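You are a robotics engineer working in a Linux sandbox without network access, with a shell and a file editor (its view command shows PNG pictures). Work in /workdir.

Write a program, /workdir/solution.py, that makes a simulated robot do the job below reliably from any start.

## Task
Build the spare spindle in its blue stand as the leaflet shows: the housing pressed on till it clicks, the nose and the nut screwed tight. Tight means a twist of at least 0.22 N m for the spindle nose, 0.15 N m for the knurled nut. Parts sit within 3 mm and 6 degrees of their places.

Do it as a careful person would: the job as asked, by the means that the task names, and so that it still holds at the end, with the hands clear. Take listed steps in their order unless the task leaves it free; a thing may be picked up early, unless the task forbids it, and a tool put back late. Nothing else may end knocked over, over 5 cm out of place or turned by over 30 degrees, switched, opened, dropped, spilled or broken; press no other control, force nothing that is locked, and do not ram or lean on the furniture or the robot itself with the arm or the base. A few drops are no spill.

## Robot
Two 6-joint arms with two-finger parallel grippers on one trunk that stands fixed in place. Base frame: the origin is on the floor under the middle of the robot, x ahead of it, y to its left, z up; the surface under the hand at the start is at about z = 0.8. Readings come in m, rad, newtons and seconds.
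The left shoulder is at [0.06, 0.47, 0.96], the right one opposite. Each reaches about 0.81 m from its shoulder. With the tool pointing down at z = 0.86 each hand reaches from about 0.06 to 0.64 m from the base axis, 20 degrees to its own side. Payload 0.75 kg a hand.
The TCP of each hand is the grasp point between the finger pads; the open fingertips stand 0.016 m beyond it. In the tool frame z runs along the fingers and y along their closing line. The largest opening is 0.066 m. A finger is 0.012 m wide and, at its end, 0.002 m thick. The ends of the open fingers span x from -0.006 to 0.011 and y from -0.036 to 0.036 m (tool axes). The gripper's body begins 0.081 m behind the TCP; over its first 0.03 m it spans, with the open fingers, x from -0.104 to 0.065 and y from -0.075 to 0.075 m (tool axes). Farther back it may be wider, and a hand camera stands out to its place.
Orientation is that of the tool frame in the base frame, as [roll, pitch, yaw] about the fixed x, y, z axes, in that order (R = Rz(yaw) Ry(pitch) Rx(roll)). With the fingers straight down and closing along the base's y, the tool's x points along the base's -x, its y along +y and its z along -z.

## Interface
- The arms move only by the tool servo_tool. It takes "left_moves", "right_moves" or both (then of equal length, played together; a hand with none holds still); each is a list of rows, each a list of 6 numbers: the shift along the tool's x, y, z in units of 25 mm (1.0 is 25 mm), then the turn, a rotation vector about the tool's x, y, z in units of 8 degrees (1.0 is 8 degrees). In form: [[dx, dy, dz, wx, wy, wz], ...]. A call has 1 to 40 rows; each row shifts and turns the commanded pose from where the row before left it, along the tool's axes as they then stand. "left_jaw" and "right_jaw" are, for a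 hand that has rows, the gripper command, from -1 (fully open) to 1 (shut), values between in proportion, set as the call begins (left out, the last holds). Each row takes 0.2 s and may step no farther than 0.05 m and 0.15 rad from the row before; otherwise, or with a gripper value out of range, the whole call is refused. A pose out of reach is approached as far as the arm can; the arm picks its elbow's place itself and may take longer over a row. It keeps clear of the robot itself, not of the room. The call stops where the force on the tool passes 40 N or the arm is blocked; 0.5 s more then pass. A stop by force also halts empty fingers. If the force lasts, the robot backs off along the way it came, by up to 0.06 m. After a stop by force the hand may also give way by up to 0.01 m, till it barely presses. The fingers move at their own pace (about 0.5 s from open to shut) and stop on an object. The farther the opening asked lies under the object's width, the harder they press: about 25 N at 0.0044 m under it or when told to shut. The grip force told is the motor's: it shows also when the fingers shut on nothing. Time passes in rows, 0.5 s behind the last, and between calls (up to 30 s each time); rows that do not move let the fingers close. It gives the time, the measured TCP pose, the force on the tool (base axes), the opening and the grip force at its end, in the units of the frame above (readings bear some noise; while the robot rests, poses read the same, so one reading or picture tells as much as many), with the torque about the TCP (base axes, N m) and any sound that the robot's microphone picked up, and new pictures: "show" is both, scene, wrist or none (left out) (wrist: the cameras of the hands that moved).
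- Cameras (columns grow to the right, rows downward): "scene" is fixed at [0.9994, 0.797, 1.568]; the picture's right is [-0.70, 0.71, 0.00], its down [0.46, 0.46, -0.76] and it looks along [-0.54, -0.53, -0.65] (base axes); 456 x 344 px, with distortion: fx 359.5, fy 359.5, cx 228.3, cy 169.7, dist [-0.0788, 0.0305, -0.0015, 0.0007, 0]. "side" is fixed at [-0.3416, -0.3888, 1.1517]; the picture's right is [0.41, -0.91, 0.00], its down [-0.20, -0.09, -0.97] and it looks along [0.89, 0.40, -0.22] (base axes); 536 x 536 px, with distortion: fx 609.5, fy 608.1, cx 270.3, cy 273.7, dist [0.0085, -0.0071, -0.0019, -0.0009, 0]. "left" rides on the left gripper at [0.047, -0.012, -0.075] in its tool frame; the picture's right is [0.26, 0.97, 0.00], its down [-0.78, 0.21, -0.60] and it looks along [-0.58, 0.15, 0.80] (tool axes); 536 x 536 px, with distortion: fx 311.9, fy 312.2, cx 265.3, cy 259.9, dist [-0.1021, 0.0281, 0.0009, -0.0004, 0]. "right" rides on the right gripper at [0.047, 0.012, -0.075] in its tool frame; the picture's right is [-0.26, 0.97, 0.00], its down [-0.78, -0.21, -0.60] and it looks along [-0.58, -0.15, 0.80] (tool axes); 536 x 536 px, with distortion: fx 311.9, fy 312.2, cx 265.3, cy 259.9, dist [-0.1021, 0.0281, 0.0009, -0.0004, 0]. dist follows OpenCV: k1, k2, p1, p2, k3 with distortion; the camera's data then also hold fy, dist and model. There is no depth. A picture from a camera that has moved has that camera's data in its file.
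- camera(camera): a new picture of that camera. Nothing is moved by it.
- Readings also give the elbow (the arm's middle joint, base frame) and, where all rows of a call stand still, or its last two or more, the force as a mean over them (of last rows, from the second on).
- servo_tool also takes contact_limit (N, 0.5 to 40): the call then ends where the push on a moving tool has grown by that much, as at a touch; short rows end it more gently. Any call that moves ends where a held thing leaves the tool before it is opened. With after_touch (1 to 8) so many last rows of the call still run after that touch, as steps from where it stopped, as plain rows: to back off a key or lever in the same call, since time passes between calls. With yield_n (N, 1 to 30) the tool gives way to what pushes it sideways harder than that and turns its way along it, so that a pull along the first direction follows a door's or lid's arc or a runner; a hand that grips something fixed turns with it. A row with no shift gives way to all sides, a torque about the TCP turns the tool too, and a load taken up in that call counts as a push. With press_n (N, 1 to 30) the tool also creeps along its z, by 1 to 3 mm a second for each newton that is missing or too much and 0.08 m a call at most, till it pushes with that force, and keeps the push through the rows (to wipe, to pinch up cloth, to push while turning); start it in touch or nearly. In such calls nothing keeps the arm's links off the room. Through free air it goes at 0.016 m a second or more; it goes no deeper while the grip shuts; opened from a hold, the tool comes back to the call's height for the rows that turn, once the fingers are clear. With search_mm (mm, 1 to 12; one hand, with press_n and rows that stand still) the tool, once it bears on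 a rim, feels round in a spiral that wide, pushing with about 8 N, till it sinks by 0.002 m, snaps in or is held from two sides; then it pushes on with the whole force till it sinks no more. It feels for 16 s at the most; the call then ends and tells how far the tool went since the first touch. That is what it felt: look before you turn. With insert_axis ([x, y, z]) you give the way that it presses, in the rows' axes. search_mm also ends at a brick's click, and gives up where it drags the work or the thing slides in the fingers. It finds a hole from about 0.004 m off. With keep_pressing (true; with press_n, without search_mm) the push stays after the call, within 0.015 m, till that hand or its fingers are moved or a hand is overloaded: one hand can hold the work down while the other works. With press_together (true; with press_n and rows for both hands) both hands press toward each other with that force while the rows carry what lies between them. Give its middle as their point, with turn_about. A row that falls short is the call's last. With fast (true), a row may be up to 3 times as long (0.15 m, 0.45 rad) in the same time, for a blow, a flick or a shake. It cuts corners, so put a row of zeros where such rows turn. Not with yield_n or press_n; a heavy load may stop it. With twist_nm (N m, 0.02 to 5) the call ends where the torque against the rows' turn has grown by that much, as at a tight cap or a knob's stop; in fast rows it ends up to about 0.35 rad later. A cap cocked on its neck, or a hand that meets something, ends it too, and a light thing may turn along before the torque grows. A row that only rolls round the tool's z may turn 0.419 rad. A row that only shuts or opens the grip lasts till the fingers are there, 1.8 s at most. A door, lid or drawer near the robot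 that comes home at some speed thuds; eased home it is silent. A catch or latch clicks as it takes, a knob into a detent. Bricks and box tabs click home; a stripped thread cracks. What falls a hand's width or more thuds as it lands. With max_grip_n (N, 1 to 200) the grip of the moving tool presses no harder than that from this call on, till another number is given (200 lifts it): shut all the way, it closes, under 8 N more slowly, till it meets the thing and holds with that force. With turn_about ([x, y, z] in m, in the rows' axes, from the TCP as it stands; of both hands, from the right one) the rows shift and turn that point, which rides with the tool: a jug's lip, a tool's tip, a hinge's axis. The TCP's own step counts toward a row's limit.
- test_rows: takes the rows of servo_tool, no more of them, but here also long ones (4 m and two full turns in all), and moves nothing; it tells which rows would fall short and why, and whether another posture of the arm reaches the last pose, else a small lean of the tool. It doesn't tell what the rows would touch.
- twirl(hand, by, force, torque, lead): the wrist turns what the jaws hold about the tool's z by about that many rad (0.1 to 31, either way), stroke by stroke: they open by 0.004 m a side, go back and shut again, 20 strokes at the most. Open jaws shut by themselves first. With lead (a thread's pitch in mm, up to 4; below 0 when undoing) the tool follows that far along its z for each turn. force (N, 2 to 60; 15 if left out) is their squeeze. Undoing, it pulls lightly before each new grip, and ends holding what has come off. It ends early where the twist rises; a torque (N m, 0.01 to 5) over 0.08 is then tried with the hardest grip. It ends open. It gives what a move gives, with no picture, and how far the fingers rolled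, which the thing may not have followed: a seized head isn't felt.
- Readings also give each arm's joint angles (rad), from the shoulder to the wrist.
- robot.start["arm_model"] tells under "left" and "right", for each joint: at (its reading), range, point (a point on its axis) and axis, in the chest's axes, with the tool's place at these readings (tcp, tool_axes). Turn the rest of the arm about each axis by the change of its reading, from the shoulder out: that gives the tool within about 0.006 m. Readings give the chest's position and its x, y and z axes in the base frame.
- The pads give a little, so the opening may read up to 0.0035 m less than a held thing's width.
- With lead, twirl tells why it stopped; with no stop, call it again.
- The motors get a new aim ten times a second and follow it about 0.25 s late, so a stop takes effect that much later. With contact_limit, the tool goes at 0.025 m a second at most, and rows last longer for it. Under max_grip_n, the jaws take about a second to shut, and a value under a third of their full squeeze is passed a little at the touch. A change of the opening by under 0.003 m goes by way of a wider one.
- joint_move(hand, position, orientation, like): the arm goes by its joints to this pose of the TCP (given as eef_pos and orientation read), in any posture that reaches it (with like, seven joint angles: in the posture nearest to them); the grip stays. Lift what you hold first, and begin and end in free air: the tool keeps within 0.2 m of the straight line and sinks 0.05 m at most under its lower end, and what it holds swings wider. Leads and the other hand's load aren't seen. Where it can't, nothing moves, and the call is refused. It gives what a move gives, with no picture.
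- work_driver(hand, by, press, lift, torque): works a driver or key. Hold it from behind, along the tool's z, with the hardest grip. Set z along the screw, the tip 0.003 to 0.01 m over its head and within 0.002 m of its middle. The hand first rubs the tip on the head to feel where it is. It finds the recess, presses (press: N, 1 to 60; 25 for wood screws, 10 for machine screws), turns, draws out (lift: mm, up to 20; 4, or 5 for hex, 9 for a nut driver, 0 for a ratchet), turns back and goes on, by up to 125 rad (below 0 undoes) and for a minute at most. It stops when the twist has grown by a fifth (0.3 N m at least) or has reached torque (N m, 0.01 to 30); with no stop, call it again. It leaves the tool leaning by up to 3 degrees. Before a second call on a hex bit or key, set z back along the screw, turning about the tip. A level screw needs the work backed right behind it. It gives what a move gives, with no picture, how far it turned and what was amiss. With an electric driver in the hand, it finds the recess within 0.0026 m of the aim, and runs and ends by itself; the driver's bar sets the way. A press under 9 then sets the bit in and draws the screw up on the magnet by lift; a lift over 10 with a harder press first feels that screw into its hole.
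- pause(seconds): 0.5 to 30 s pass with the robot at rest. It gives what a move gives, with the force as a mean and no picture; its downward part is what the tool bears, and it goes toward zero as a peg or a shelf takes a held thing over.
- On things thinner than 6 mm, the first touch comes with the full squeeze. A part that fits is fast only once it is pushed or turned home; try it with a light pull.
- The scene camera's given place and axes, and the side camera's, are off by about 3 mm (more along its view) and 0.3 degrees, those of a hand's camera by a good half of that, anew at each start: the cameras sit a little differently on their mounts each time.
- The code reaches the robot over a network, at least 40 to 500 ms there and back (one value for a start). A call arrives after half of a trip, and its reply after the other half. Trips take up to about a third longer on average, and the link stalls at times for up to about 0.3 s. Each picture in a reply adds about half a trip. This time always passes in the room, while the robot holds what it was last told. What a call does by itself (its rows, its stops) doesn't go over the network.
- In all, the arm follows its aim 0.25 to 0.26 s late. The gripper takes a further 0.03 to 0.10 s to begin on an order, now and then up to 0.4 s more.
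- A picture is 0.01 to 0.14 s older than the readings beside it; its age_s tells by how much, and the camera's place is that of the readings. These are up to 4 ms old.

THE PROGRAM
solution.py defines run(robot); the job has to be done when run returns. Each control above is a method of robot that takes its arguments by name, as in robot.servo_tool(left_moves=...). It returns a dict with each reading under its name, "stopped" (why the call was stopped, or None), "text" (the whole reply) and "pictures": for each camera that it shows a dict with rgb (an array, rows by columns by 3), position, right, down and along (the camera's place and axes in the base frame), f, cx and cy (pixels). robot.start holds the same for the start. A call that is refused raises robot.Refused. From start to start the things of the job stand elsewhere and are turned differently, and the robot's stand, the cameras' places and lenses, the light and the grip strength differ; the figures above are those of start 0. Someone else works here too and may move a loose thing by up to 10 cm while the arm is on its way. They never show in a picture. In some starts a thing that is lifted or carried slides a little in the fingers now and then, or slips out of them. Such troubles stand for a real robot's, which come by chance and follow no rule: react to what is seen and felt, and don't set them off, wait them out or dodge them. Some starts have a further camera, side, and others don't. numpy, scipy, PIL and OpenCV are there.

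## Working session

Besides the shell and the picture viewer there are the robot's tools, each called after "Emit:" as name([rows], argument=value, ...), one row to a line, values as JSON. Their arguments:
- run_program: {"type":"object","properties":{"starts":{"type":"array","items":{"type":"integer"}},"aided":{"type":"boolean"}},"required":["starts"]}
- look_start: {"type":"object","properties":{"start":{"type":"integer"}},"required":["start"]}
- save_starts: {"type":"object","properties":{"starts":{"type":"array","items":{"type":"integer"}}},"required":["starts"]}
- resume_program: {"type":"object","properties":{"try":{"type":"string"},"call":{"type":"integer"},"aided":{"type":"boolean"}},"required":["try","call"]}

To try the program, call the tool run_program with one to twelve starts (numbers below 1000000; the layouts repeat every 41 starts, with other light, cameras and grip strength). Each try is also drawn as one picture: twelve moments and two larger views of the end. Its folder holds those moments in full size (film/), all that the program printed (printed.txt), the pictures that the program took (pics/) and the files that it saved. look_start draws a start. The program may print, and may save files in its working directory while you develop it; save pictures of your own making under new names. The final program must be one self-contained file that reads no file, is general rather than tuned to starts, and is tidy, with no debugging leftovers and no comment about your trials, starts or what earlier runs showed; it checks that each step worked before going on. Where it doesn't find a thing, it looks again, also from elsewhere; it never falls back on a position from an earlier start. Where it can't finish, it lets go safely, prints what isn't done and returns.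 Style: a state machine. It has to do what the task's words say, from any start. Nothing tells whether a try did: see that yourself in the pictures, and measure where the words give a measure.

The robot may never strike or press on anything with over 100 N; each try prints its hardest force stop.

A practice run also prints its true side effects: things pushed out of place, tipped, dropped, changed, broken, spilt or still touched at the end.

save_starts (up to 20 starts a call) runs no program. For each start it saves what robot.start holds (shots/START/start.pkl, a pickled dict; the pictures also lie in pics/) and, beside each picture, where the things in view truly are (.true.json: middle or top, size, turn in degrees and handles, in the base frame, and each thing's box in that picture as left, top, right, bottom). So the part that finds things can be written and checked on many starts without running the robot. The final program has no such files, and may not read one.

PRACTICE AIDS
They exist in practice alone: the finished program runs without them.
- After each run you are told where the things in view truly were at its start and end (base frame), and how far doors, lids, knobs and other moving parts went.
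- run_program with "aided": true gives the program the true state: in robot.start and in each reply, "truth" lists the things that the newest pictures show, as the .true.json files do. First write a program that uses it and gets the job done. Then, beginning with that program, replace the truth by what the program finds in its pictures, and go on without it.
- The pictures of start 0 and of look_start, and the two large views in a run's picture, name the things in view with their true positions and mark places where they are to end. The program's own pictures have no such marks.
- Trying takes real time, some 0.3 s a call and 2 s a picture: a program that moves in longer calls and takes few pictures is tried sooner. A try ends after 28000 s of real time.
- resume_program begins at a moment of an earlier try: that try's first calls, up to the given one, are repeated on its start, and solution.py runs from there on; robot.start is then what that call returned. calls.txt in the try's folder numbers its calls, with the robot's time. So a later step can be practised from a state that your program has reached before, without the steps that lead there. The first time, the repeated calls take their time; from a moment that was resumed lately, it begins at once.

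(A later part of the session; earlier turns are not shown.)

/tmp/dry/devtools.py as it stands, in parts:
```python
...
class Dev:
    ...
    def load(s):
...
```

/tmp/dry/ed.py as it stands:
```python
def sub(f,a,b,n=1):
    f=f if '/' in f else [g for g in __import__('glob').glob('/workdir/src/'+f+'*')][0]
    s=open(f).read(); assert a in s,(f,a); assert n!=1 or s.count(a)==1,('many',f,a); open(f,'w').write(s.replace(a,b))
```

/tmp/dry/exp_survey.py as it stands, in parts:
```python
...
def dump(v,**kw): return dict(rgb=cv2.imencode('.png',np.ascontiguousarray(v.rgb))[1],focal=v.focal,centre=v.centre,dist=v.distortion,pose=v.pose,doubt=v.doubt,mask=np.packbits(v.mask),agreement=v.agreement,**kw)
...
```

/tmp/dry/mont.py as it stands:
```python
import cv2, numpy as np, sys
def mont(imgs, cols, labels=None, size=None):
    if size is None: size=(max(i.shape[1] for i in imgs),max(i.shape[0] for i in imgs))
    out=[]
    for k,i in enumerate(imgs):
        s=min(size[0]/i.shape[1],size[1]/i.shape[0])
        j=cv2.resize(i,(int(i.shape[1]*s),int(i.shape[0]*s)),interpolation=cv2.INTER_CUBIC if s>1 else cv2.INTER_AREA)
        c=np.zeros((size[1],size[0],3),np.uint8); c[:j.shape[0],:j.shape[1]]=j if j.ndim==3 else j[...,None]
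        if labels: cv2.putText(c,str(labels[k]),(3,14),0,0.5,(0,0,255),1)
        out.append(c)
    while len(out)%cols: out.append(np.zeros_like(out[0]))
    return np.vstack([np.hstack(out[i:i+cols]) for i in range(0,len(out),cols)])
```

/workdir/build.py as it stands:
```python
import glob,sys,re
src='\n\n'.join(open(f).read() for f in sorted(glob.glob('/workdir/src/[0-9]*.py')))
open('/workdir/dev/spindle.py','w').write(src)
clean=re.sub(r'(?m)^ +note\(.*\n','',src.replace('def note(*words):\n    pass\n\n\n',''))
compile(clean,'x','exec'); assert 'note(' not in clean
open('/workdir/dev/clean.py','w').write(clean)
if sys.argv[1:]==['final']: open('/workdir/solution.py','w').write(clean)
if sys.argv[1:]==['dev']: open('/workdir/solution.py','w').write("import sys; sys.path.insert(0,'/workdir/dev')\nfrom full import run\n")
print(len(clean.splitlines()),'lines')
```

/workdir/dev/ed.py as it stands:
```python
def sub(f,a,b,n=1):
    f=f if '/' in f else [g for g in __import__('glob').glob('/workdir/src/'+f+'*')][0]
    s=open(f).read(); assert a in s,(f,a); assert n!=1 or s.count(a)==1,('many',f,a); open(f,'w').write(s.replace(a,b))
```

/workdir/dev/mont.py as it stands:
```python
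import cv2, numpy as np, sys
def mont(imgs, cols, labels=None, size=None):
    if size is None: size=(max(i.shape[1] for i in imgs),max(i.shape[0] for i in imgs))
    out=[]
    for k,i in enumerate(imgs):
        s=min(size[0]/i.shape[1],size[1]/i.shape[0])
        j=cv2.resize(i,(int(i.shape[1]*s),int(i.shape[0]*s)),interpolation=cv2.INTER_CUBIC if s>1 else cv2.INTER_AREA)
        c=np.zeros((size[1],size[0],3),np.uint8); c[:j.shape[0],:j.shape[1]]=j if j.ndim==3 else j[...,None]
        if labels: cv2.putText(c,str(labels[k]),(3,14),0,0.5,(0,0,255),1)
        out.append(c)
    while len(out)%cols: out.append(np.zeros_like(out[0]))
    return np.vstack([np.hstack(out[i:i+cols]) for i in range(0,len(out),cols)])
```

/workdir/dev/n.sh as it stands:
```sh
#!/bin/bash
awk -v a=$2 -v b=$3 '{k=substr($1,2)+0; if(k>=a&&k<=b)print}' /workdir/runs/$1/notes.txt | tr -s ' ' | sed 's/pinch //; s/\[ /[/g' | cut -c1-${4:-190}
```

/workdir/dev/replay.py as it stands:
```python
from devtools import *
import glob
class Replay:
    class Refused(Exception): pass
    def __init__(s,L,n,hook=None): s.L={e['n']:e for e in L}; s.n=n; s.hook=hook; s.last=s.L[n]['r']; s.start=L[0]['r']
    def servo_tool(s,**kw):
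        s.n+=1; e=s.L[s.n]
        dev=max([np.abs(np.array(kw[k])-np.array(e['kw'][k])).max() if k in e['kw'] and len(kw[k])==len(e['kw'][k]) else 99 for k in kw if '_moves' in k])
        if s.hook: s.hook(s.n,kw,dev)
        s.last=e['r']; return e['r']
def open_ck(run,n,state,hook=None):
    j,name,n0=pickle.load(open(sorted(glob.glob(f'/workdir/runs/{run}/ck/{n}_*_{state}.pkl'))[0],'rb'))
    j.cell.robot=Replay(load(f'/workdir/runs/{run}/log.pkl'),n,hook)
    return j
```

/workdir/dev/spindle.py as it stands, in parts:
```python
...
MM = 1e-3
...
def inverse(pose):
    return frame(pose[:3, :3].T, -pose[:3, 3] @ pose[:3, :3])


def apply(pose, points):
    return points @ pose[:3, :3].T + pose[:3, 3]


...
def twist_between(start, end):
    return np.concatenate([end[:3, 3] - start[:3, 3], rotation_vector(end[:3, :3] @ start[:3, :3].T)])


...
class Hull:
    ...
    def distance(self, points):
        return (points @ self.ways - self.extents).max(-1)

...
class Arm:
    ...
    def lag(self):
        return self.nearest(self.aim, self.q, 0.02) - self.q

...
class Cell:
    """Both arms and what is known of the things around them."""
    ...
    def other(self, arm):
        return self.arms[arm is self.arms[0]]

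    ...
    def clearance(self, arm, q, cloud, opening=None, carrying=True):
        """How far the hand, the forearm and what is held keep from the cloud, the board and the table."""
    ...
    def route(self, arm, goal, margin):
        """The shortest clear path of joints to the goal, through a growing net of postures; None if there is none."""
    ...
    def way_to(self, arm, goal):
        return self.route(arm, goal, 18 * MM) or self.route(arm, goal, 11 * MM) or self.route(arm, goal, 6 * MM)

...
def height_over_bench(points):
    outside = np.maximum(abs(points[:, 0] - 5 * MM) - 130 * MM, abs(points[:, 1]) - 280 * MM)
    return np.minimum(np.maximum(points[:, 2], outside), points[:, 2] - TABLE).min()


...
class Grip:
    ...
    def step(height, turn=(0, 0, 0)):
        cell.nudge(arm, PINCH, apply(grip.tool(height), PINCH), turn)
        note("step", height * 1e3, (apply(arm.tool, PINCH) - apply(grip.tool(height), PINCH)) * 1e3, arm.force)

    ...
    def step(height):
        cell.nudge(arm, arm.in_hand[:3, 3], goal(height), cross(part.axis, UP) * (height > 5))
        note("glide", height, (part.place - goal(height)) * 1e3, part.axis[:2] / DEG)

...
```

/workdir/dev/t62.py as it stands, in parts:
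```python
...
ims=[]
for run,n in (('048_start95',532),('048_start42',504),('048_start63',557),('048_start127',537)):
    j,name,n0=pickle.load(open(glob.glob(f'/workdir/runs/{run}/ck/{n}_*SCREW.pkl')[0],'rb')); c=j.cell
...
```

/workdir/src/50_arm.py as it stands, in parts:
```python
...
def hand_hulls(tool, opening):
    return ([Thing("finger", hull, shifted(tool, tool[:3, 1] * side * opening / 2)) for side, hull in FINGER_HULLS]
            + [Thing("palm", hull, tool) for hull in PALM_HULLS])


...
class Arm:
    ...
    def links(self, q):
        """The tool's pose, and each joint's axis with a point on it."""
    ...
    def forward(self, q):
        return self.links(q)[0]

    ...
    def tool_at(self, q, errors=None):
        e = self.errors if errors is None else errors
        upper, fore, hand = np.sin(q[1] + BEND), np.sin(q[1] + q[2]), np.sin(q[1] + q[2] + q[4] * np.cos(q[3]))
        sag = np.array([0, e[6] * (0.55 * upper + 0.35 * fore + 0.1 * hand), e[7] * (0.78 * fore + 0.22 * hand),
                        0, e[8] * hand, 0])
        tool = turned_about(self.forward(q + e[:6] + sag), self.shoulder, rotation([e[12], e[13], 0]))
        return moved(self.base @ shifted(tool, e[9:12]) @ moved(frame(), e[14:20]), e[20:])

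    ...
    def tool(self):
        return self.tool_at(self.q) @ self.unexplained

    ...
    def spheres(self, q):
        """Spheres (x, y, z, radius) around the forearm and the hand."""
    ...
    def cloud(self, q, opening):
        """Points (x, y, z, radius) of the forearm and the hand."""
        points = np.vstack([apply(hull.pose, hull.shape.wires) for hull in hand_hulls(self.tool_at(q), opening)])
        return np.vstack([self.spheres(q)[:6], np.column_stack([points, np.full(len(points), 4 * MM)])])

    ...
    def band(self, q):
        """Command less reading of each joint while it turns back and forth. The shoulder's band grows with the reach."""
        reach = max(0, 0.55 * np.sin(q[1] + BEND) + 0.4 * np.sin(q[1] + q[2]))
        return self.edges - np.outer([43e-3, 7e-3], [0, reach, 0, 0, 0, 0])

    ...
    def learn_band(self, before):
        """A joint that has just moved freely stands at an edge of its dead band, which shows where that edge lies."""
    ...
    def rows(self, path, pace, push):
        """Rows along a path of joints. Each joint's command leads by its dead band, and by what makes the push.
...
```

```bash
cd /workdir; dev/n.sh 048_start63 557 680 175 | grep -v regrip | head -50;  dev/n.sh 048_start127 537 680 175 | grep -v regrip | head -40
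```

```text
[557] #116 find_on_spindle<check [0.2 -0.9 178.1] tilt [-1.2 0. ] stand:146/0.79 nut:138/0.77 nut:95/0.72 r:0.75,0.6mm l:0.72,0.2mm
[557] == SCREW knurled nut t=1268 real=1415 cpu=130
[557] screwing right 17.0 112.85529567131042 7.855295671310425 [0.34 -0.94 0. ]
[560] #117 look_at_spindle<take<screw housing:7/0.73 l:0.61,1.2mm
[562] #118 look_at_spindle<take<screw housing:4/0.81 l:0.58,0.2mm
[563] hold left open 48.9 [-1.1 2.6 165.4] F [-3.1 4.3 -0.3]
[564] hold left open 48.9 [-0.1 -2. 164.7] F [-3.2 2.9 1. ]
[566] hold left open 18.7 [-0.9 -2.3 162.4] F [1. -0.4 2.4]
[567] hold left open 18.5 [-0.3 -1.2 161.9] F [0.7 -2.3 2.3]
[569] hold left open 14.4 [0.2 -0.5 162.2] F [-0.1 1.8 -1. ]
[571] #119 look_at_spindle<reach<screw stand:101/0.66 housing:123/0.59 r:0.61,0.2mm
[573] #120 look_at_spindle<reach<screw stand:79/0.67 housing:110/0.64 r:0.61,0.1mm
[574] there right open 41.0 [-0.3 -1.3 189.1] F [1.3 2.4 2.2]
[578] turn right open 23.3 [-2.2 -2.4 170.8] F [-4.6 -7.5 0.5] 98 0.24 True 0.0143 [-0.8 -1.1 162.2] True
[584] PRINT The knurled nut took a twist of 0.24 N m
[584] == CHECK knurled nut t=1332 real=1515 cpu=135
[585] #121 find_on_spindle<check [0. -0.4 177.5] tilt [-0.1 -1.4] nut:142/0.47 stand:116/0.75 nut:178/0.74 l:0.44,1.4mm r:0.70,0.7mm
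[585] == SCREW knurled nut t=1332 real=1517 cpu=136
[585] screwing right 17.0 112.90068921992234 7.900689219922348 [0.34 -0.94 0. ]
[589] #122 look_at_spindle<take<screw housing:4/0.68 l:0.56,1.4mm
[591] #123 look_at_spindle<take<screw housing:4/0.76 l:0.53,0.3mm
[592] hold left open 48.3 [0.5 2. 165.7] F [-3.2 3.1 0.9]
[593] hold left open 48.3 [0.2 -1.2 165.7] F [-2.8 3.9 0.9]
[595] hold left open 18.2 [-0.7 -1.2 162. ] F [0.6 -0.8 2.9]
[596] hold left open 18.2 [-0.1 -1.7 161.9] F [-3.3 4.4 2.9]
[598] hold left open 14.0 [0.4 -1.9 161.9] F [0.3 0.8 -0.4]
[600] #124 look_at_spindle<reach<screw stand:93/0.71 housing:120/0.62 r:0.59,0.7mm
[602] #125 look_at_spindle<reach<screw stand:90/0.63 housing:116/0.59 r:0.56,0.3mm
[603] there right open 41.6 [0.6 -0.5 186.3] F [0.5 -0.1 2.2]
[607] turn right open 24.3 [0.6 -0.4 185.9] F [-2.5 -8.2 0.1] 9 0.24 False 0.014 [0.1 -2.2 161.9] True
[611] turn right open 23.7 [-1. -0.8 187.7] F [-1.7 -5.8 0.5] 9 0.24 False 0.014 [-0.5 -2.3 162. ] True
[615] turn right open 23.2 [-0.6 -0.8 186.6] F [-3.3 -5.5 0. ] 10 0.24 False 0.014 [-0.4 -2.4 162. ] True
[619] turn right open 23.4 [0.4 -0.8 186.4] F [-2. -6.1 -0.6] 9 0.24 False 0.014 [-0.3 -2.4 161.8] True
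[623] turn right open 23.4 [-0.6 -0.6 187.3] F [-3.6 -7.4 0.9] 10 0.24 False 0.014 [0.3 -2.2 162. ] True
[627] turn right open 23.4 [-0.6 -0.7 186.4] F [-3.3 -6.5 0.5] 9 0.24 False 0.014 [-0.3 -2.4 162.1] True
[631] turn right open 23.2 [0.5 -0.8 187.5] F [-2.9 -5.4 -0.2] 9 0.24 False 0.014 [-0.2 -2.4 162.1] True
[635] turn right open 23.4 [-0.2 -0.7 186.5] F [-3.2 -7.6 0.5] 9 0.24 False 0.014 [0. -2.2 162. ] True
[639] turn right open 23.1 [1. -0.6 186.8] F [-3.3 -8.7 0.5] 8 0.24 False 0.014 [-0. -2.5 162. ] True
[643] turn right open 23.1 [0.4 -0.5 187.9] F [-4.1 -7.1 0.6] 9 0.24 False 0.014 [0.1 -2.4 162. ] True
[647] turn right open 23.3 [-0.2 -1.2 185.3] F [-1.2 -6. -0.7] 8 0.24 False 0.014 [-0.6 -2.7 162.3] True
[651] turn right open 23.3 [-0.2 -1.3 187.4] F [-1.6 -4.8 0.5] 8 0.24 False 0.014 [-0.8 -3. 162.3] True
[655] turn right open 23.5 [0.4 -0. 186.9] F [-4.3 -8.8 0. ] 8 0.24 False 0.014 [0.4 -2. 162.2] True
[659] turn right open 23.4 [-0.5 -1.2 186.3] F [-2.5 -6.8 0.1] 10 0.24 False 0.0144 [-0.5 -2.6 162.4] True
[663] turn right open 23.7 [0.1 -1.7 187.4] F [-2.1 -5.3 -0.1] 9 0.24 False 0.014 [-0.8 -3.3 162.5] True
[667] turn right open 24.0 [-0.4 -0.8 186.1] F [-1.3 -5.2 0.5] 9 0.24 False 0.014 [-0.6 -2.6 162.6] True
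[671] turn right open 23.1 [-1.6 -0.6 186.6] F [-4. -7.3 -0.1] 9 0.222 False 0.014 [-0.4 -2.5 162.7] True
[675] turn right open 23.5 [-0.2 -0.5 186.5] F [-3.2 -6.4 -0.2] 8 0.204 False 0.0141 [-0.6 -2.6 162.9] True
[679] turn right open 23.8 [-1.3 -0.2 187.3] F [-7. -7.1 -3.6] 110 0.186 True 0.0142 [-0.3 -2.4 162.9] True
[537] #113 find_on_spindle<check [-0.2 1.1 177.7] tilt [-0.7 -0.9] stand:58/0.66 nut:130/0.73 nut:108/0.69 r:0.65,0.7mm l:0.70,0.1mm
[537] == SCREW knurled nut t=1198 real=1364 cpu=139
[537] screwing right 17.0 138.3737059852094 3.373705985209407 [0.26 -0.97 0. ]
[541] #114 look_at_spindle<take<screw housing:20/0.35 l:0.62,1.5mm
[543] #115 look_at_spindle<take<screw housing:8/0.46 l:0.61,0.6mm
[544] hold left open 48.1 [-2.1 2.8 164.5] F [-2.4 4.7 0.1]
[545] hold left open 48.1 [-0.4 -2.1 166.1] F [-3.3 4.2 0.1]
[547] hold left open 17.9 [0.8 0. 161.6] F [0.9 -1.7 1.7]
[548] hold left open 17.9 [1. -1.3 161.4] F [-3.1 5.2 1.4]
[550] hold left open 14.2 [0.7 -1.7 161.5] F [-0.4 0.1 -1.8]
[552] #116 look_at_spindle<reach<screw stand:88/0.62 housing:110/0.56 r:0.58,1.8mm
[554] #117 look_at_spindle<reach<screw stand:109/0.58 housing:140/0.58 r:0.58,0.2mm
[555] there right open 41.2 [0.1 0. 186.5] F [-0.1 0.2 1.7]
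[559] turn right open 23.8 [-1.3 0.7 186.6] F [-0.9 -3.6 0.5] 6 0.24 False 0.0142 [0.6 -1.5 161.6] True
[563] turn right open 23.0 [-0.6 0.8 186.2] F [-1.8 -5. 0.1] 6 0.24 False 0.0142 [0.9 -1.5 161.6] True
[567] turn right open 22.7 [-0.6 0.3 186.4] F [-0.6 -4.9 0.4] 6 0.24 False 0.0142 [0.3 -1.6 161.7] True
[571] turn right open 23.9 [-0.7 -0.1 186.9] F [-1.9 -5.6 -0.6] 7 0.24 False 0.0142 [-0.2 -2.1 161.8] True
[575] turn right open 23.8 [-0.3 0.5 185.8] F [-0.1 -4.4 -0.7] 5 0.24 False 0.0142 [0.1 -2. 162. ] True
[579] turn right open 23.2 [-0.5 0.6 186.9] F [-0.9 -4.2 0.7] 6 0.24 False 0.0142 [0.3 -1.5 161.8] True
[583] turn right open 23.4 [-0.3 0.5 186.6] F [-0.8 -5.1 1.3] 7 0.24 False 0.0142 [0.5 -1.9 161.7] True
[587] turn right open 23.6 [-0.2 0.3 186.4] F [-0.5 -4.2 0.3] 5 0.24 False 0.0142 [0.1 -1.9 162. ] True
[591] turn right open 24.1 [-0.7 0.3 187.3] F [-1.3 -4.6 -0.1] 5 0.24 False 0.0142 [0.2 -1.9 161.9] True
[595] turn right open 23.4 [-1. 1.1 186.9] F [-2.6 -6.8 -0.4] 5 0.24 False 0.0142 [0.9 -1.6 161.8] True
[599] turn right open 23.4 [-0.9 0.7 187.5] F [-0.3 -4.3 0.6] 6 0.24 False 0.0142 [0.3 -1.9 161.9] True
[603] turn right open 23.8 [-1.2 0.7 187.1] F [-0.9 -2.8 0.5] 6 0.24 False 0.0142 [0.4 -1.8 162.2] True
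[607] turn right open 23.1 [-2.2 1.3 186.8] F [-1.7 -4.4 -0.4] 6 0.24 False 0.0141 [0.8 -1.8 162.6] True
[611] turn right open 23.5 [-0.6 -0.1 188.6] F [-3.4 -2.2 -3.8] 119 0.222 True 0.0141 [1. -1.6 162.6] True
[617] PRINT The knurled nut took a twist of 0.22 N m
[617] == CHECK knurled nut t=1394 real=1852 cpu=150
[618] #118 find_on_spindle<check [0.3 0.8 175.5] tilt [1. -2.8] nut:133/0.70 stand:84/0.64 nut:162/0.70 l:0.66,0.4mm r:0.62,0.5mm
[618] PRINT The knurled nut is in place.
[618] == FINISH t=1395 real=1854 cpu=151
```

```bash
cd /workdir/dev; cat > t65.py <<'E'
from replay import *
run,n0,side,a0,a1=sys.argv[1],int(sys.argv[2]),int(sys.argv[4]),int(sys.argv[5]),int(sys.argv[6])
def hook(n,kw,dev):
    pass
T=Cell.take
def take(s,r):
    T(s,r); n=s.robot.n; a=s.arms[side]
    if a0<=n<=a1: print(n,'q',a.q,'lag',(a.lag()*1e3).round(),'band',*(a.band(a.q)*1e3).round(),'pinch',(apply(a.tool,PINCH)*1e3).round(1),'aim-tool',(twist_between(a.forward(a.q),a.aim)*[1e3,1e3,1e3,57,57,57]).round(1),a.force.round())
    if n>a1: raise SystemExit
    return r
Cell.take=take
np.set_printoptions(linewidth=250)
j=open_ck(run,n0,sys.argv[3],hook); j.step(State[sys.argv[3]])
E
python t65.py 048_start63 557 SCREW 1 569 578;  python t65.py 048_start63 585 SCREW 1 599 612
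```

```text
569 q [ 1.08 -0.79  2.22  0.05  1.13 -0.09] lag [ 65. -19.   2. -55. -18.  98.] band [ -4.  -9. -40. -11.  15.   1.] [  1.  10. -28.  -9.  21.   4.] pinch [-235.3 -242.6  266. ] aim-tool [-4.8  2.4  5.2  1.7 -0.8 -1.4] [1. 2. 0.]
570 q [ 0.93  0.57  0.78  0.01  1.53 -0.06] lag [ -2. -20.  -8.  -8.  -5.  25.] band [ -4. -38. -40. -11.  15.   1.] [  1.   6. -28.  -9.  21.   4.] pinch [ -4.  -12.8 225.5] aim-tool [ 2.2 -1.5 13.8  1.4 -1.1 -1.6] [-4. -6. -3.]
571 q [ 0.93  0.58  0.78  0.01  1.53 -0.06] lag [ -2. -22.  -5.  -8.  -5.  26.] band [ -2. -55. -11.  -8.  -7.  19.] [  3. -17.  -3.  -6.  -2.  24.] pinch [ -3.6 -12.5 225.2] aim-tool [ 1.8 -1.8 14.2  1.4 -1.1 -1.6] [-5. -6. -3.]
572 q [ 0.94  0.58  0.86  0.01  1.43 -0.04] lag [ -1. -52.  19.  -2. -26.  25.] band [ -2. -55. -11.  -8.  -7.  19.] [  3. -17.  -3.  -6.  -2.  24.] pinch [ -2.6  -3.2 203.4] aim-tool [-0.2 -2.3 23.8  2.8 -1.7 -1.5] [4. 6. 2.]
573 q [ 0.94  0.58  0.86  0.01  1.43 -0.04] lag [ -2. -51.  18.  -2. -25.  25.] band [ -5. -71.   3.  -4. -24.  19.] [ -1. -34.  18.  -2. -14.  25.] pinch [ -2.7  -3.2 203.3] aim-tool [-0.1 -2.3 23.9  2.8 -1.7 -1.5] [4. 5. 3.]
574 q [ 0.93  0.58  0.91  0.01  1.37 -0.04] lag [ -5. -23.   5.  -0. -14.  24.] band [ -5. -71.   3.  -4. -24.  19.] [ -1. -34.  18.  -2. -14.  25.] pinch [ -0.3  -1.3 189.1] aim-tool [ 2.8 -1.4 12.2  1.7 -0.8 -1.6] [1. 2. 2.]
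575 q [ 0.93  0.58  0.92  0.01  1.36 -0.04] lag [ -3. -12.  -8.  -1.  -3.  20.] band [ -5. -28.  -5.  -4. -15.  19.] [-1. 10.  6. -1. -8. 25.] pinch [ -0.   -1.1 185.2] aim-tool [ 2.5 -0.4  9.5  1.1 -0.5 -1.3] [ 1. -0.  2.]
576 q [ 0.86  0.82  0.53  0.23  1.71 -0.97] lag [ -9. -30.  14.  11. -23.   3.] band [ -5. -31.  -5.  -4. -15.  19.] [-1.  9.  6. -1. -8. 25.] pinch [  0.6  -0.7 169.4] aim-tool [ 3.6 -0.6 13.7  2.1 -0.9 -0.9] [-6. -6. -2.]
577 q [ 0.86  0.83  0.51  0.23  1.73 -0.97] lag [ -7. -40.  36.   3. -35.   7.] band [ -9. -67.  12.   4. -26.   5.] [ -4. -26.  21.  10. -21.  10.] pinch [  0.7   0.  170.6] aim-tool [ 3.5 -1.2 12.6  1.8 -1.2 -1.2] [-6. -6.  1.]
578 q [ 0.88  0.68  0.78  0.17  1.52 -0.67] lag [ 141.  -17.  -44. -411.   21. 1638.] band [ -9. -65.  12.   4. -26.   5.] [ -4. -26.  21.  10. -21.  10.] pinch [ -2.2  -2.4 170.8] aim-tool [  2.4   1.   26.3   3.5  -3.9 -86.7] [-5. -8.  0.]
599 q [ 0.93  0.56  0.81  0.01  1.51 -0.04] lag [ -1. -22.  -4.  -3.  -4.  -7.] band [ -2. -54.  -1.  -6. -13.  -8.] [  3. -17.   8.   0.  -7.  -4.] pinch [ -6.3 -11.2 226.4] aim-tool [ 0.3 -1.3 13.6  1.2 -1.2  0.3] [-4. -6. -2.]
600 q [ 0.93  0.56  0.8   0.01  1.51 -0.04] lag [ -1. -24.   1.  -3.  -6.  -7.] band [ -1. -58.  -4.  -7. -11.  -7.] [  4. -21.   6.  -2.  -4.  -3.] pinch [ -6.  -11.  226.7] aim-tool [-0.  -1.5 13.3  1.2 -1.2  0.3] [-5. -6. -3.]
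601 q [ 0.93  0.58  0.87  0.01  1.42 -0.04] lag [  4. -21.  15.  -0. -19.  -7.] band [ -1. -59.  -4.  -7. -11.  -7.] [  4. -21.   6.  -2.  -4.  -3.] pinch [ -0.4  -4.5 201.1] aim-tool [-1.8  1.   7.7  1.  -0.9  0.6] [1. 1. 2.]
602 q [ 0.93  0.58  0.87  0.01  1.42 -0.04] lag [  4. -22.  12.  -1. -15.  -5.] band [ -1. -59.   2.  -6. -18.  -7.] [  4. -21.  15.  -1.  -9.  -4.] pinch [ -0.4  -4.3 200. ] aim-tool [-1.8  0.8  8.8  1.1 -0.9  0.5] [1. 2. 3.]
603 q [ 0.93  0.59  0.9   0.01  1.38 -0.04] lag [  4. -23.  16.   0. -18.  -3.] band [ -1. -59.   2.  -6. -18.  -7.] [  4. -21.  15.  -1.  -9.  -4.] pinch [  0.6  -0.5 186.3] aim-tool [-2.2  1.1  8.7  1.1 -0.9  0.4] [ 0. -0.  2.]
604 q [ 0.93  0.59  0.9   0.01  1.38 -0.04] lag [  1. -43.   9.  -5. -12.  -5.] band [ -1. -61.   3.  -6. -18.  -7.] [  4. -23.  16.  -0.  -9.  -3.] pinch [  0.3  -0.1 185.8] aim-tool [-0.8 -1.4 21.9  1.9 -1.9  0.3] [ 1.  1. -1.]
605 q [ 0.86  0.78  0.56  0.23  1.69 -0.97] lag [ -5. -20.  -6.   9.   1. -22.] band [ -1. -63.   3.  -6. -18.  -7.] [  4. -24.  16.  -0.  -9.  -3.] pinch [  0.2   0.2 186.2] aim-tool [ 0.3 -0.8 13.4  1.5 -0.9  1.1] [-6. -6. -3.]
606 q [ 0.86  0.78  0.56  0.24  1.69 -0.98] lag [ -3. -21.  -3.   2.  -3. -13.] band [ -4. -61.  -5.   2. -12. -21.] [  1. -20.  10.   9.  -0. -16.] pinch [ -0.4   0.4 186.5] aim-tool [ 0.8 -0.9 13.1  1.3 -1.1  0.6] [-5. -6. -0.]
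607 q [ 1.02  0.7   0.7  -0.24  1.58  0.93] lag [  9. -29.  22.  -9. -16.   9.] band [ -4. -60.  -5.   2. -12. -21.] [  1. -20.  10.   9.  -0. -16.] pinch [  0.6  -0.4 185.9] aim-tool [-3.6  0.8 10.1  1.  -1.1  0.1] [-2. -8.  0.]
608 q [ 1.01  0.7   0.68 -0.22  1.58  0.91] lag [  2. -39.  17.  -9. -15.   0.] band [ -4. -60.  -5.   2. -12. -21.] [  1. -20.  10.   9.  -0. -16.] pinch [  0.2   0.2 190.5] aim-tool [-0.8 -1.8 17.4  1.5 -1.5  0.2] [4. 4. 3.]
609 q [ 0.85  0.79  0.53  0.25  1.71 -0.99] lag [ -0. -30.  13.   1. -11. -18.] band [ -4. -61.  -5.   2. -12. -21.] [  1. -20.  10.   9.  -0. -16.] pinch [  1.1  -0.4 187.4] aim-tool [-0.9 -0.7 13.   1.3 -1.2  0.9] [-6. -6. -2.]
610 q [ 0.85  0.8   0.52  0.25  1.72 -0.99] lag [ -0. -37.  27.  -2. -22. -13.] band [ -0. -69.  11.  -4. -18. -19.] [  4. -29.  22.   1. -10. -14.] pinch [  0.4  -0.2 187.8] aim-tool [-0.2 -0.9 12.6  1.4 -1.4  0.4] [-7. -6.  0.]
611 q [ 1.02  0.68  0.73 -0.24  1.56  0.94] lag [  7. -20.  10.  -5.  -7.   2.] band [ -0. -68.  11.  -4. -18. -19.] [  4. -29.  22.   1. -10. -14.] pinch [ -1.   -0.8 187.7] aim-tool [-2.8  0.7  8.4  0.7 -0.7  0.3] [-2. -6.  0.]
612 q [ 1.02  0.69  0.72 -0.24  1.56  0.93] lag [  0. -52.  22.  -2. -20.  -2.] band [ -0. -68.  11.  -4. -18. -19.] [  4. -29.  22.   1. -10. -14.] pinch [ -2.   -0.4 187.2] aim-tool [-1.1 -2.2 22.6  2.3 -1.6  0.4] [-3. -4. -4.]
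```

```bash
cd /workdir/dev; cat > t66.py <<'E'
from replay import *
import sys
CASES=[('048_start42',648,'CLICK'),('048_start42',343,'GRIP'),('048_start127',273,'GRIP')]
W=Cell.way_to; saved=[]
def way(s,arm,goal):
    t=time.time(); r=W(s,arm,goal); cloud=s.cloud(arm)
    print(arm.side,'from',arm.q,'to',goal,'gaps',[round(s.clearance(arm,q,cloud)*1e3,1) for q in (arm.q,goal)],'z',[round(arm.tool_at(q)[2,3]*1e3) for q in (arm.q,goal)],'->',None if r is None else len(r),round(time.time()-t,1),'other',s.other(arm).q)
    if r is None:
        rb=s.robot; s.robot=None; pickle.dump((s,arm,goal),open(f'/workdir/ckpt/route{len(saved)}.pkl','wb')); saved.append(1); s.robot=rb
    return r
Cell.way_to=way
for run,n,st in CASES:
    print(run,n,[os.path.basename(f) for f in glob.glob(f'/workdir/runs/{run}/ck/{n}_*')])
    j=open_ck(run,n,st)
    try: print(j.step(State[st]))
    except Exception as e: print('exc',repr(e))
E
python t66.py; cd ..; dev/n.sh 048_start127 262 290 170 | grep -v "#"
```

```text
048_start42 648 ['648_1429.4_CLICK.pkl']
left from [-1.15  0.41  1.2   0.54  1.15 -0.99] to [-1.15 -0.8   2.25  0.    1.1   0.  ] gaps [np.float64(27.0), 50.0] z [232, 279] -> 1 0.2 other [ 0.61  0.59  1.95  2.25  1.4  -2.7 ]
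right from [ 0.61  0.58  1.95  2.25  1.4  -2.7 ] to [ 0.53  0.92  1.38  1.61  1.53 -2.32] gaps [np.float64(0.8), np.float64(12.6)] z [161, 84] -> None 2.6 other [-1.18 -0.8   2.25  0.02  1.09 -0.04]
CLICK: the right arm has no clear way
State.RECOVER
048_start42 343 ['343_689.5_GRIP.pkl', '343_689.5_PLAN.pkl']
left from [-1.06  0.53  1.09  0.27  1.22 -0.72] to [-1.15 -0.8   2.25  0.    1.1   0.  ] gaps [np.float64(25.1), 50.0] z [181, 278] -> 1 0.2 other [ 0.63  0.7   1.92  2.18  1.26 -2.73]
right from [ 0.63  0.69  1.92  2.19  1.26 -2.74] to [ 0.83 -0.12  2.38 -0.36  0.62  0.71] gaps [np.float64(4.0), np.float64(45.1)] z [83, 76] -> None 0.9 other [-1.2  -0.79  2.25  0.04  1.09 -0.06]
GRIP: the right arm has no clear way
State.RECOVER
048_start127 273 ['273_629.3_RECOVER.pkl', '273_629.3_PLAN.pkl', '273_629.3_GRIP.pkl']
right from [ 1.06 -0.55  2.62 -0.48  1.03  1.57] to [ 0.03 -0.36  2.56  0.47  0.98 -2.6 ] gaps [50.0, np.float64(3.6)] z [112, 90] -> 3 4.4 other [-1.15 -0.8   2.25 -0.01  1.11  0.01]
State.LIFT
[262] lower [-0.2 0.1] 130.6 [-0.1 0. ] [1.2 0. 1.1] True
[263] lower [-0.1 0.1] 128.5 [-0.1 0.2] [1.5 0.6 2.1] True
[264] == RELEASE large bearing t=599 real=599 cpu=76
[267] == CHECK large bearing t=607 real=605 cpu=76
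[268] PRINT The large bearing is in place.
[268] == PLAN spindle nose t=608 real=608 cpu=76
[268] == INSPECT spindle nose t=608 real=608 cpu=76
[273] holder spindle nose 0.5
[273] spotted spindle nose 1.86 [-134.7 -269.3 13.8] [-0.2 -0.1 1. ]
[273] == PLAN spindle nose t=629 real=622 cpu=78
[273] plan spindle nose 2.74 right 20 66
[273] == GRIP spindle nose t=629 real=623 cpu=79
[273] PRINT GRIP: the right arm has no clear way
[273] == RECOVER spindle nose t=629 real=627 cpu=83
[273] == PLAN spindle nose t=629 real=627 cpu=83
[273] plan spindle nose 2.74 right 20 66
[273] == GRIP spindle nose t=629 real=628 cpu=84
[273] PRINT GRIP: the right arm has no clear way
[273] == RECOVER spindle nose t=629 real=631 cpu=87
[273] == PLAN spindle nose t=629 real=631 cpu=87
[273] plan spindle nose 2.74 right 20 66
[273] == GRIP spindle nose t=629 real=632 cpu=88
[273] PRINT GRIP: the right arm has no clear way
[273] == RECOVER spindle nose t=629 real=636 cpu=92
[273] == PLAN spindle nose t=629 real=636 cpu=92
[273] plan spindle nose 2.74 right 20 66
[273] == GRIP spindle nose t=629 real=637 cpu=93
[278] step 37.00000000000001 [0.5 0.6 0.3] [1.3 -1.3 2.5]
[279] step 12.0 [-0.8 0.8 0.4] [0.3 -1. 2. ]
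[281] step 3.0 [0.2 -0. -0. ] [0.5 -1.2 1.5]
[282] step 0.3 [0.1 0.2 -0.4] [1.2 -0.6 3. ]
[283] gripped right open 53.7 [-134.3 -267.3 6.1] F [0. -0.5 3.4]
[283] == LIFT spindle nose t=674 real=666 cpu=97
[285] == ALIGN spindle nose t=680 real=674 cpu=98
```

```bash
cd /workdir/dev; cat > t67.py <<'E'
from devtools import *
def why(s,arm,q):
    cloud=s.cloud(arm); tool=arm.tool_at(q); out=[]
    for k,hull in enumerate(hand_hulls(tool,max(arm.opening,arm.jaw))):
        d=hull.shape.distance(apply(inverse(hull.pose),cloud[:,:3]))-cloud[:,3]
        out+=[(height_over_bench(apply(hull.pose,hull.shape.corners)),f'hull{k} bench'),(d.min(),f'hull{k} cloud {(cloud[d.argmin(),:3]*1e3).round()}')]
    sp=arm.spheres(q)
    for k,h in enumerate(s.furniture):
        d=h.distance(sp[:,:3])-sp[:,3]; out.append((d.min(),f'furn{k} sphere{d.argmin()} {(sp[d.argmin()]*1e3).round()}'))
    return [(round(float(a)*1e3,1),b) for a,b in sorted(out)[:3]]
if __name__=='__main__':
  for k in (0,1):
    s,arm,goal=pickle.load(open(f'/workdir/ckpt/route{k}.pkl','rb'))
    print(why(s,arm,arm.q),why(s,arm,goal)); print('tool',arm.tool[:3,2],arm.tool[:3,3]*1e3,'wrist',apply(arm.base,arm.links(arm.q)[2][3])*1e3,'elbow',apply(arm.base,arm.links(arm.q)[2][2])*1e3)
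    for t in np.linspace(0,1,6): print('  ',t,why(s,arm,arm.q+(goal-arm.q)*t)[:2])
    print('park',s.way_to(arm,arm.parked))
E
python t67.py
```

```text
[(0.8, 'furn0 sphere1 [-136. -319.  318.   45.]'), (24.0, 'hull1 cloud [-14. -13. 146.]'), (32.1, 'hull0 cloud [ 12. -17. 146.]')] [(12.6, 'hull0 cloud [25. -5. 73.]'), (12.7, 'hull1 cloud [-15. -21.  73.]'), (13.8, 'furn0 sphere0 [-103. -324.  283.   45.]')]
tool [0.12 0.97 0.2 ] [  1.68 -50.58 161.36] wrist [ -32.98 -248.02  121.96] elbow [-173.93 -346.71  367.71]
   0.0 [(0.8, 'furn0 sphere1 [-136. -319.  318.   45.]'), (24.0, 'hull1 cloud [-14. -13. 146.]')]
   0.2 [(-1.3, 'furn0 sphere0 [-151. -334.  352.   45.]'), (15.4, 'hull1 cloud [-13. -17. 142.]')]
   0.4 [(-7.8, 'furn0 sphere0 [-137. -330.  336.   45.]'), (8.6, 'hull1 cloud [-21. -17. 128.]')]
   0.6000000000000001 [(-6.7, 'furn0 sphere0 [-125. -327.  319.   45.]'), (7.1, 'hull1 cloud [-21. -17. 114.]')]
   0.8 [(0.1, 'furn0 sphere0 [-113. -325.  302.   45.]'), (8.5, 'hull0 cloud [ 28.  -5. 110.]')]
   1.0 [(12.6, 'hull0 cloud [25. -5. 73.]'), (12.7, 'hull1 cloud [-15. -21.  73.]')]
park [array([ 1.15, -0.5 ,  1.6 ,  2.25,  1.4 , -2.7 ]), array([ 1.15, -0.8 ,  2.25,  0.  ,  1.1 ,  0.  ])]
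[(4.0, 'furn0 sphere0 [-147. -323.  343.   45.]'), (12.3, 'hull1 cloud [-23. -14.  87.]'), (16.2, 'hull0 cloud [ 18. -18.  73.]')] [(45.1, 'hull1 cloud [-109. -242.    9.]'), (50.1, 'furn0 sphere4 [-198. -309.  301.   45.]'), (51.0, 'hull0 cloud [ -98. -264.    9.]')]
tool [ 0.11  0.99 -0.01] [ -2.46 -39.79  82.96] wrist [ -34.91 -241.79   83.46] elbow [-157.43 -330.53  342.52]
   0.0 [(4.0, 'furn0 sphere0 [-147. -323.  343.   45.]'), (12.3, 'hull1 cloud [-23. -14.  87.]')]
   0.2 [(13.4, 'hull0 cloud [-53. -53.  33.]'), (13.5, 'furn0 sphere1 [-153. -316.  329.   45.]')]
   0.4 [(13.6, 'hull0 bench'), (22.8, 'furn0 sphere2 [-159. -308.  314.   45.]')]
   0.6000000000000001 [(7.4, 'furn7 sphere16 [-198. -158.   44.   12.]'), (13.0, 'hull0 bench')]
   0.8 [(10.6, 'furn7 sphere16 [-162. -205.   39.   12.]'), (11.5, 'hull0 cloud [-123. -260.    9.]')]
   1.0 [(45.1, 'hull1 cloud [-109. -242.    9.]'), (50.1, 'furn0 sphere4 [-198. -309.  301.   45.]')]
park None
```

```bash
cd /workdir/dev; cat dry.py; cat t56.py
```

```text
"""the whole job with perfect sight on a kinematic stand-in"""
from mock import *
def true_pose(t,p,S,k=0):
    m=np.array(t['centre'])-S; tl=t['tilt']*DEG
    if t['tilt']<3: return frame(None,m-p.shape.middle)
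    if t['tilt']>80: 
        h=(t['yaw']+90)*DEG; out=np.array([0,-1]) if m[1]<-0.28 else np.array([-1,0])
        if p.name!='brass collet' and np.array([np.cos(h),np.sin(h)])@out<0: h+=np.pi
        h+=k*np.pi
    else:
        d=[(abs(m[0]+0.125),np.pi),(abs(m[0]-0.135),0),(abs(m[1]-0.28),np.pi/2),(abs(m[1]+0.28),-np.pi/2)]; h=min(d)[1]
    R=about_z(h)@about_y(tl); return frame(R,m-R@p.shape.middle)
class Dry(Mock):
    def servo_tool(s,show=None,**kw):
        n=max(len(kw.get(h+'_moves',[])) for h in s.arms); c=s.job.cell
        for i in range(n):
            for h,a in s.arms.items():
                rows=kw.get(h+'_moves',[])
                if not rows: continue
                assert len(rows)<=40; r=rows[i]; k=3 if kw.get('fast') else 1
                assert np.linalg.norm(r[:3])<=2*k and np.linalg.norm(r[3:])*8*DEG<=0.15*k,r
                a.aim=a.aim@frame(rotation(np.array(r[3:])*8*DEG),np.array(r[:3])*0.025); a.cmd=a.nearest(a.aim,getattr(a,'cmd',a.q)); lo,hi=a.band(a.q); a.q=np.clip(a.q,a.cmd-hi,a.cmd-lo)
                if s.watch and s.state.name not in('WAKE','SCREW','INSERT') and np.any(r):
                    arm=c.arms[h=='right']; g=c.clearance(arm,a.q,c.cloud(arm,[s.job.part] if s.state.name in('GRIP','RELEASE') else []),arm.jaw if arm.jaw else None,s.state.name not in('LIFT','ALIGN','RELEASE'))
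                    if os.environ.get('DBG') and s.state.name=='RELEASE' and s.job.part.name in os.environ['DBG']: T=arm.tool_at(a.q); print(s.job.part.name,(apply(T,PINCH)*1e3).round(1),T[:3,2].round(2),round(g*1e3,1),arm.jaw)
                    if g<0.0005: s.close[s.state.name,s.job.part.name]=min(s.close.get((s.state.name,s.job.part.name),1e9),round(g*1e3,1))
        for h,a in s.arms.items():
            if h+'_jaw' in kw:
                a.jaw=(1-kw[h+'_jaw'])/2*0.066; arm=c.arms[h=='right']
                if a.jaw==0: a.jaw=s.job.part.width if s.state.name!='SCREW' or arm is s.screwing.arm else 0.052 if 'nose' in s.job.part.name else 0.0144
        dt=0.7+0.2*n; s.t+=dt; s.gripping+=dt*any(a.jaw==0 for a in c.arms); s.calls+=1
        return s.reply([h for h in s.arms if h+'_moves' in kw] if show else ())
def dry(start,k=0,verbose=False,watch=True):
    r=Dry(start); r.close={}; r.gripping=0; r.calls=0; r.watch=watch; T=start_truth(start); S=np.r_[T['spindle build stand']['centre'][:2],0.81]; out=[]
    spindle.find_board=lambda v:S
    def sight(cell,arm): cell.pictures(arm); arm.calibrated=True; return 1
    def spot(cell,views,parts,least=0):
        for p in parts: p.pose=true_pose(T[p.name],p,S,k) if p.pose is None or len(parts)>1 else p.pose; p.sure=p.axis[2]>0.995
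        if len(views)<(2 if len(parts)==1 else 12): out.append(f'views:{len(views)}')
    def examine(cell,arms,part,doubt,guide=None):
        cell.pictures(*arms)
        if guide and len(arms)<2: out.append('oneeye:'+part.name)
        return True
    def lower(cell,arm,l): cell.slide(arm,shifted(arm.tool,UP*(arm.held.landing+0.002*l-arm.held.place[2])))
    def turn(self): self.stroke(12,1); self.part.turned=99; return 1
    def note(what,*a):
        if verbose: print(what,*a)
        if what=='plan' and (a[1]>4 or not 15<a[3]<60): out.append(a[0].split()[-1]+':'+','.join(map(str,a[1:])))
        if what=='screwing': r.screwing=sys._getframe(1).f_locals['self']; out.append(f'{a[0][0]}{a[1]:.0f}/{a[2]-a[3]:.0f}/{np.degrees(np.arccos(-a[4][2])):.0f}')
    spindle.sight,spindle.spot,spindle.examine,spindle.lower,spindle.note=sight,spot,examine,lower,note; spindle.press_till_click=lambda *a:True
    Screwing.turn=turn; spindle.look_at_spindle=lambda c,a:c.pictures(a); spindle.Cell.latched=property(lambda s:True,lambda s,v:None); spindle.print=lambda t:out.append(r.job.part.name+' '+t) if ':' in t else 0
    job=r.job=Job(r); r.state=State.WAKE; t=time.process_time(); cpu={}
    try:
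        while r.state is not State.DONE:
            t1=time.process_time(); n=r.state.name; r.state=job.step(r.state); cpu[n]=cpu.get(n,0)+time.process_time()-t1
    except Exception:
        import traceback; out.append(traceback.format_exc(limit=-3))
    if verbose: print({k:round(v) for k,v in cpu.items()})
    return f'{start}: left {len(job.to_do)} sim {r.t:.0f} grip {r.gripping:.0f} cpu {time.process_time()-t:.0f} '+' '.join(dict.fromkeys(out))+' '+str(r.close)
if __name__=='__main__':
    from multiprocessing import Pool
    if len(sys.argv)==2: print(dry(int(sys.argv[1]),0,True,False))
    else:
        for l in Pool(2).imap(dry,[int(a) for a in sys.argv[1:]] or range(41)): print(l,flush=True)
from dry import *
def setup(start,name):
    r=Mock(start); T=start_truth(start); S=np.r_[T['spindle build stand']['centre'][:2],0.81]; cell=Cell(r); done=True
    for a in cell.arms: a.base=frame(None,-S); a.q=a.parked.copy(); a.unexplained=frame()
    for n,p in cell.parts.items():
        done&=n!=name
        if done: p.pose=frame(None,UP*p.seat); p.seated=True
        else: p.pose=true_pose(T[n],p,S)
    return cell,cell.parts[name]
if __name__=='__main__':
    cell,part=setup(22,'dust ring')
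    for p in cell.parts.values():
        if not p.seated: print(p.name,(p.middle*1e3).round())
    for arm in cell.arms:
        cloud=cell.cloud(arm,[part],cell.other(arm).parked)+(0,0,0,MM)
        for lean in (5,12,20,27.5,35,50,65,-12,-20,-35):
            o=''
            for h in range(-180,180,10):
                g=Grip(part,arm,h*DEG,lean*DEG,9*MM); q=arm.joints_for(g.tool())
                if arm.strain(q)<np.inf:
                    try: gap=g.gap(cell,cloud)
                    except Exception: continue
                    if gap>-6*MM and gap!=0: o+=f' {h}:{gap*1e3:.0f}/{arm.strain(q):.1f}'
            print(arm.side,lean,o)
```

```bash
cd /workdir/dev; python - <<'E'
from ed import sub
# band learning
sub('50','''    def learn_band(self, before):
        """A joint that has just moved freely stands at an edge of its dead band, which shows where that edge lies."""
        motion, (low, high) = self.q - before, self.lag() - self.band(self.q)
''','''    def learn_band(self, motion):
        """A joint that has just moved freely stands at an edge of its dead band, which shows where that edge lies."""
        low, high = self.lag() - self.band(self.q)
''')
sub('60','''free=True, wait=0, **options):''','''free=True, **options):''')
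sub('60','''        rows = {arm: [[0.0] * 6] * wait + arm.rows(''','''        rows = {arm: arm.rows(''')
sub('60','''            for arm in paths:
                arm.learn_band(before[arm])
''','''            for arm, path in paths.items():
                arm.learn_band(np.median([before[arm], path[-1], arm.q], axis=0) - before[arm])
''')
sub('60','''            arm.learn_band(before)
''','''            arm.learn_band(arm.q - before)
''')
sub('70','''            arm.learn_band(before)
''','''            arm.learn_band(arm.q - before)
''')
# route
sub('60','''    def route(self, arm, goal, margin):''','''    def route(self, arm, goal, margin, rounds):''')
sub('60','''        for _ in range(3):
            nodes += [q''','''        for _ in range(rounds):
            nodes += [q''')
sub('60','''                before, way = dijkstra(costs, indices=0, return_predecessors=True)[1], [1]
''','''                (distances, before), way = dijkstra(costs, indices=0, return_predecessors=True), [1]
''')
sub('60','''            fresh = [end + self.dice.normal(0, 0.06 / lengths) - (0, 0.1, 0, 0, 0, 0) for end in ends for _ in range(8)]
''','''            shut_in = np.array(nodes)[min(np.isfinite(distances), np.isinf(distances), key=sum)]
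            fresh = [self.dice.choice(shut_in) + self.dice.normal(0, step / lengths) for step in (0.015, 0.03, 0.06) * 7]
''')
sub('60','''        return self.route(arm, goal, 18 * MM) or self.route(arm, goal, 11 * MM) or self.route(arm, goal, 6 * MM)''',
'''        return self.route(arm, goal, 18 * MM, 3) or self.route(arm, goal, 11 * MM, 5) or self.route(arm, goal, 5 * MM, 12)''')
E
grep -n "wait" ../src/*; cd ..; python build.py dev; cd dev; cat > t68.py <<'E'
from devtools import *
import glob
for f in sorted(glob.glob('/workdir/ckpt/route*.pkl')):
    s,arm,goal=pickle.load(open(f,'rb'))
    for g in (goal,arm.parked):
      for seed in range(3):
        s.dice=np.random.default_rng(seed); o=[]
        for m,k in ((18,3),(11,5),(5,12)):
            t=time.time(); r=s.route(arm,g,m*MM,k); o.append((m,r and len(r),round(time.time()-t,1)))
            if r: break
        print(f[-10:],o)
E
python t68.py
```

```text
2209 lines
route0.pkl [(18, None, 1.1), (11, None, 1.4), (5, 4, 8.6)]
route0.pkl [(18, None, 1.7), (11, None, 1.3), (5, 4, 8.5)]
route0.pkl [(18, None, 1.9), (11, 5, 3.4)]
route0.pkl [(18, 3, 1.4)]
route0.pkl [(18, 2, 1.3)]
route0.pkl [(18, 2, 1.3)]
route1.pkl [(18, None, 0.3), (11, None, 0.5), (5, 4, 1.1)]
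route1.pkl [(18, None, 0.7), (11, None, 0.5), (5, 3, 1.0)]
route1.pkl [(18, None, 0.5), (11, None, 0.8), (5, 3, 1.1)]
route1.pkl [(18, None, 0.5), (11, None, 0.5), (5, 3, 1.1)]
route1.pkl [(18, None, 1.0), (11, None, 0.7), (5, 2, 0.9)]
route1.pkl [(18, None, 0.6), (11, None, 0.9), (5, 2, 0.8)]
```

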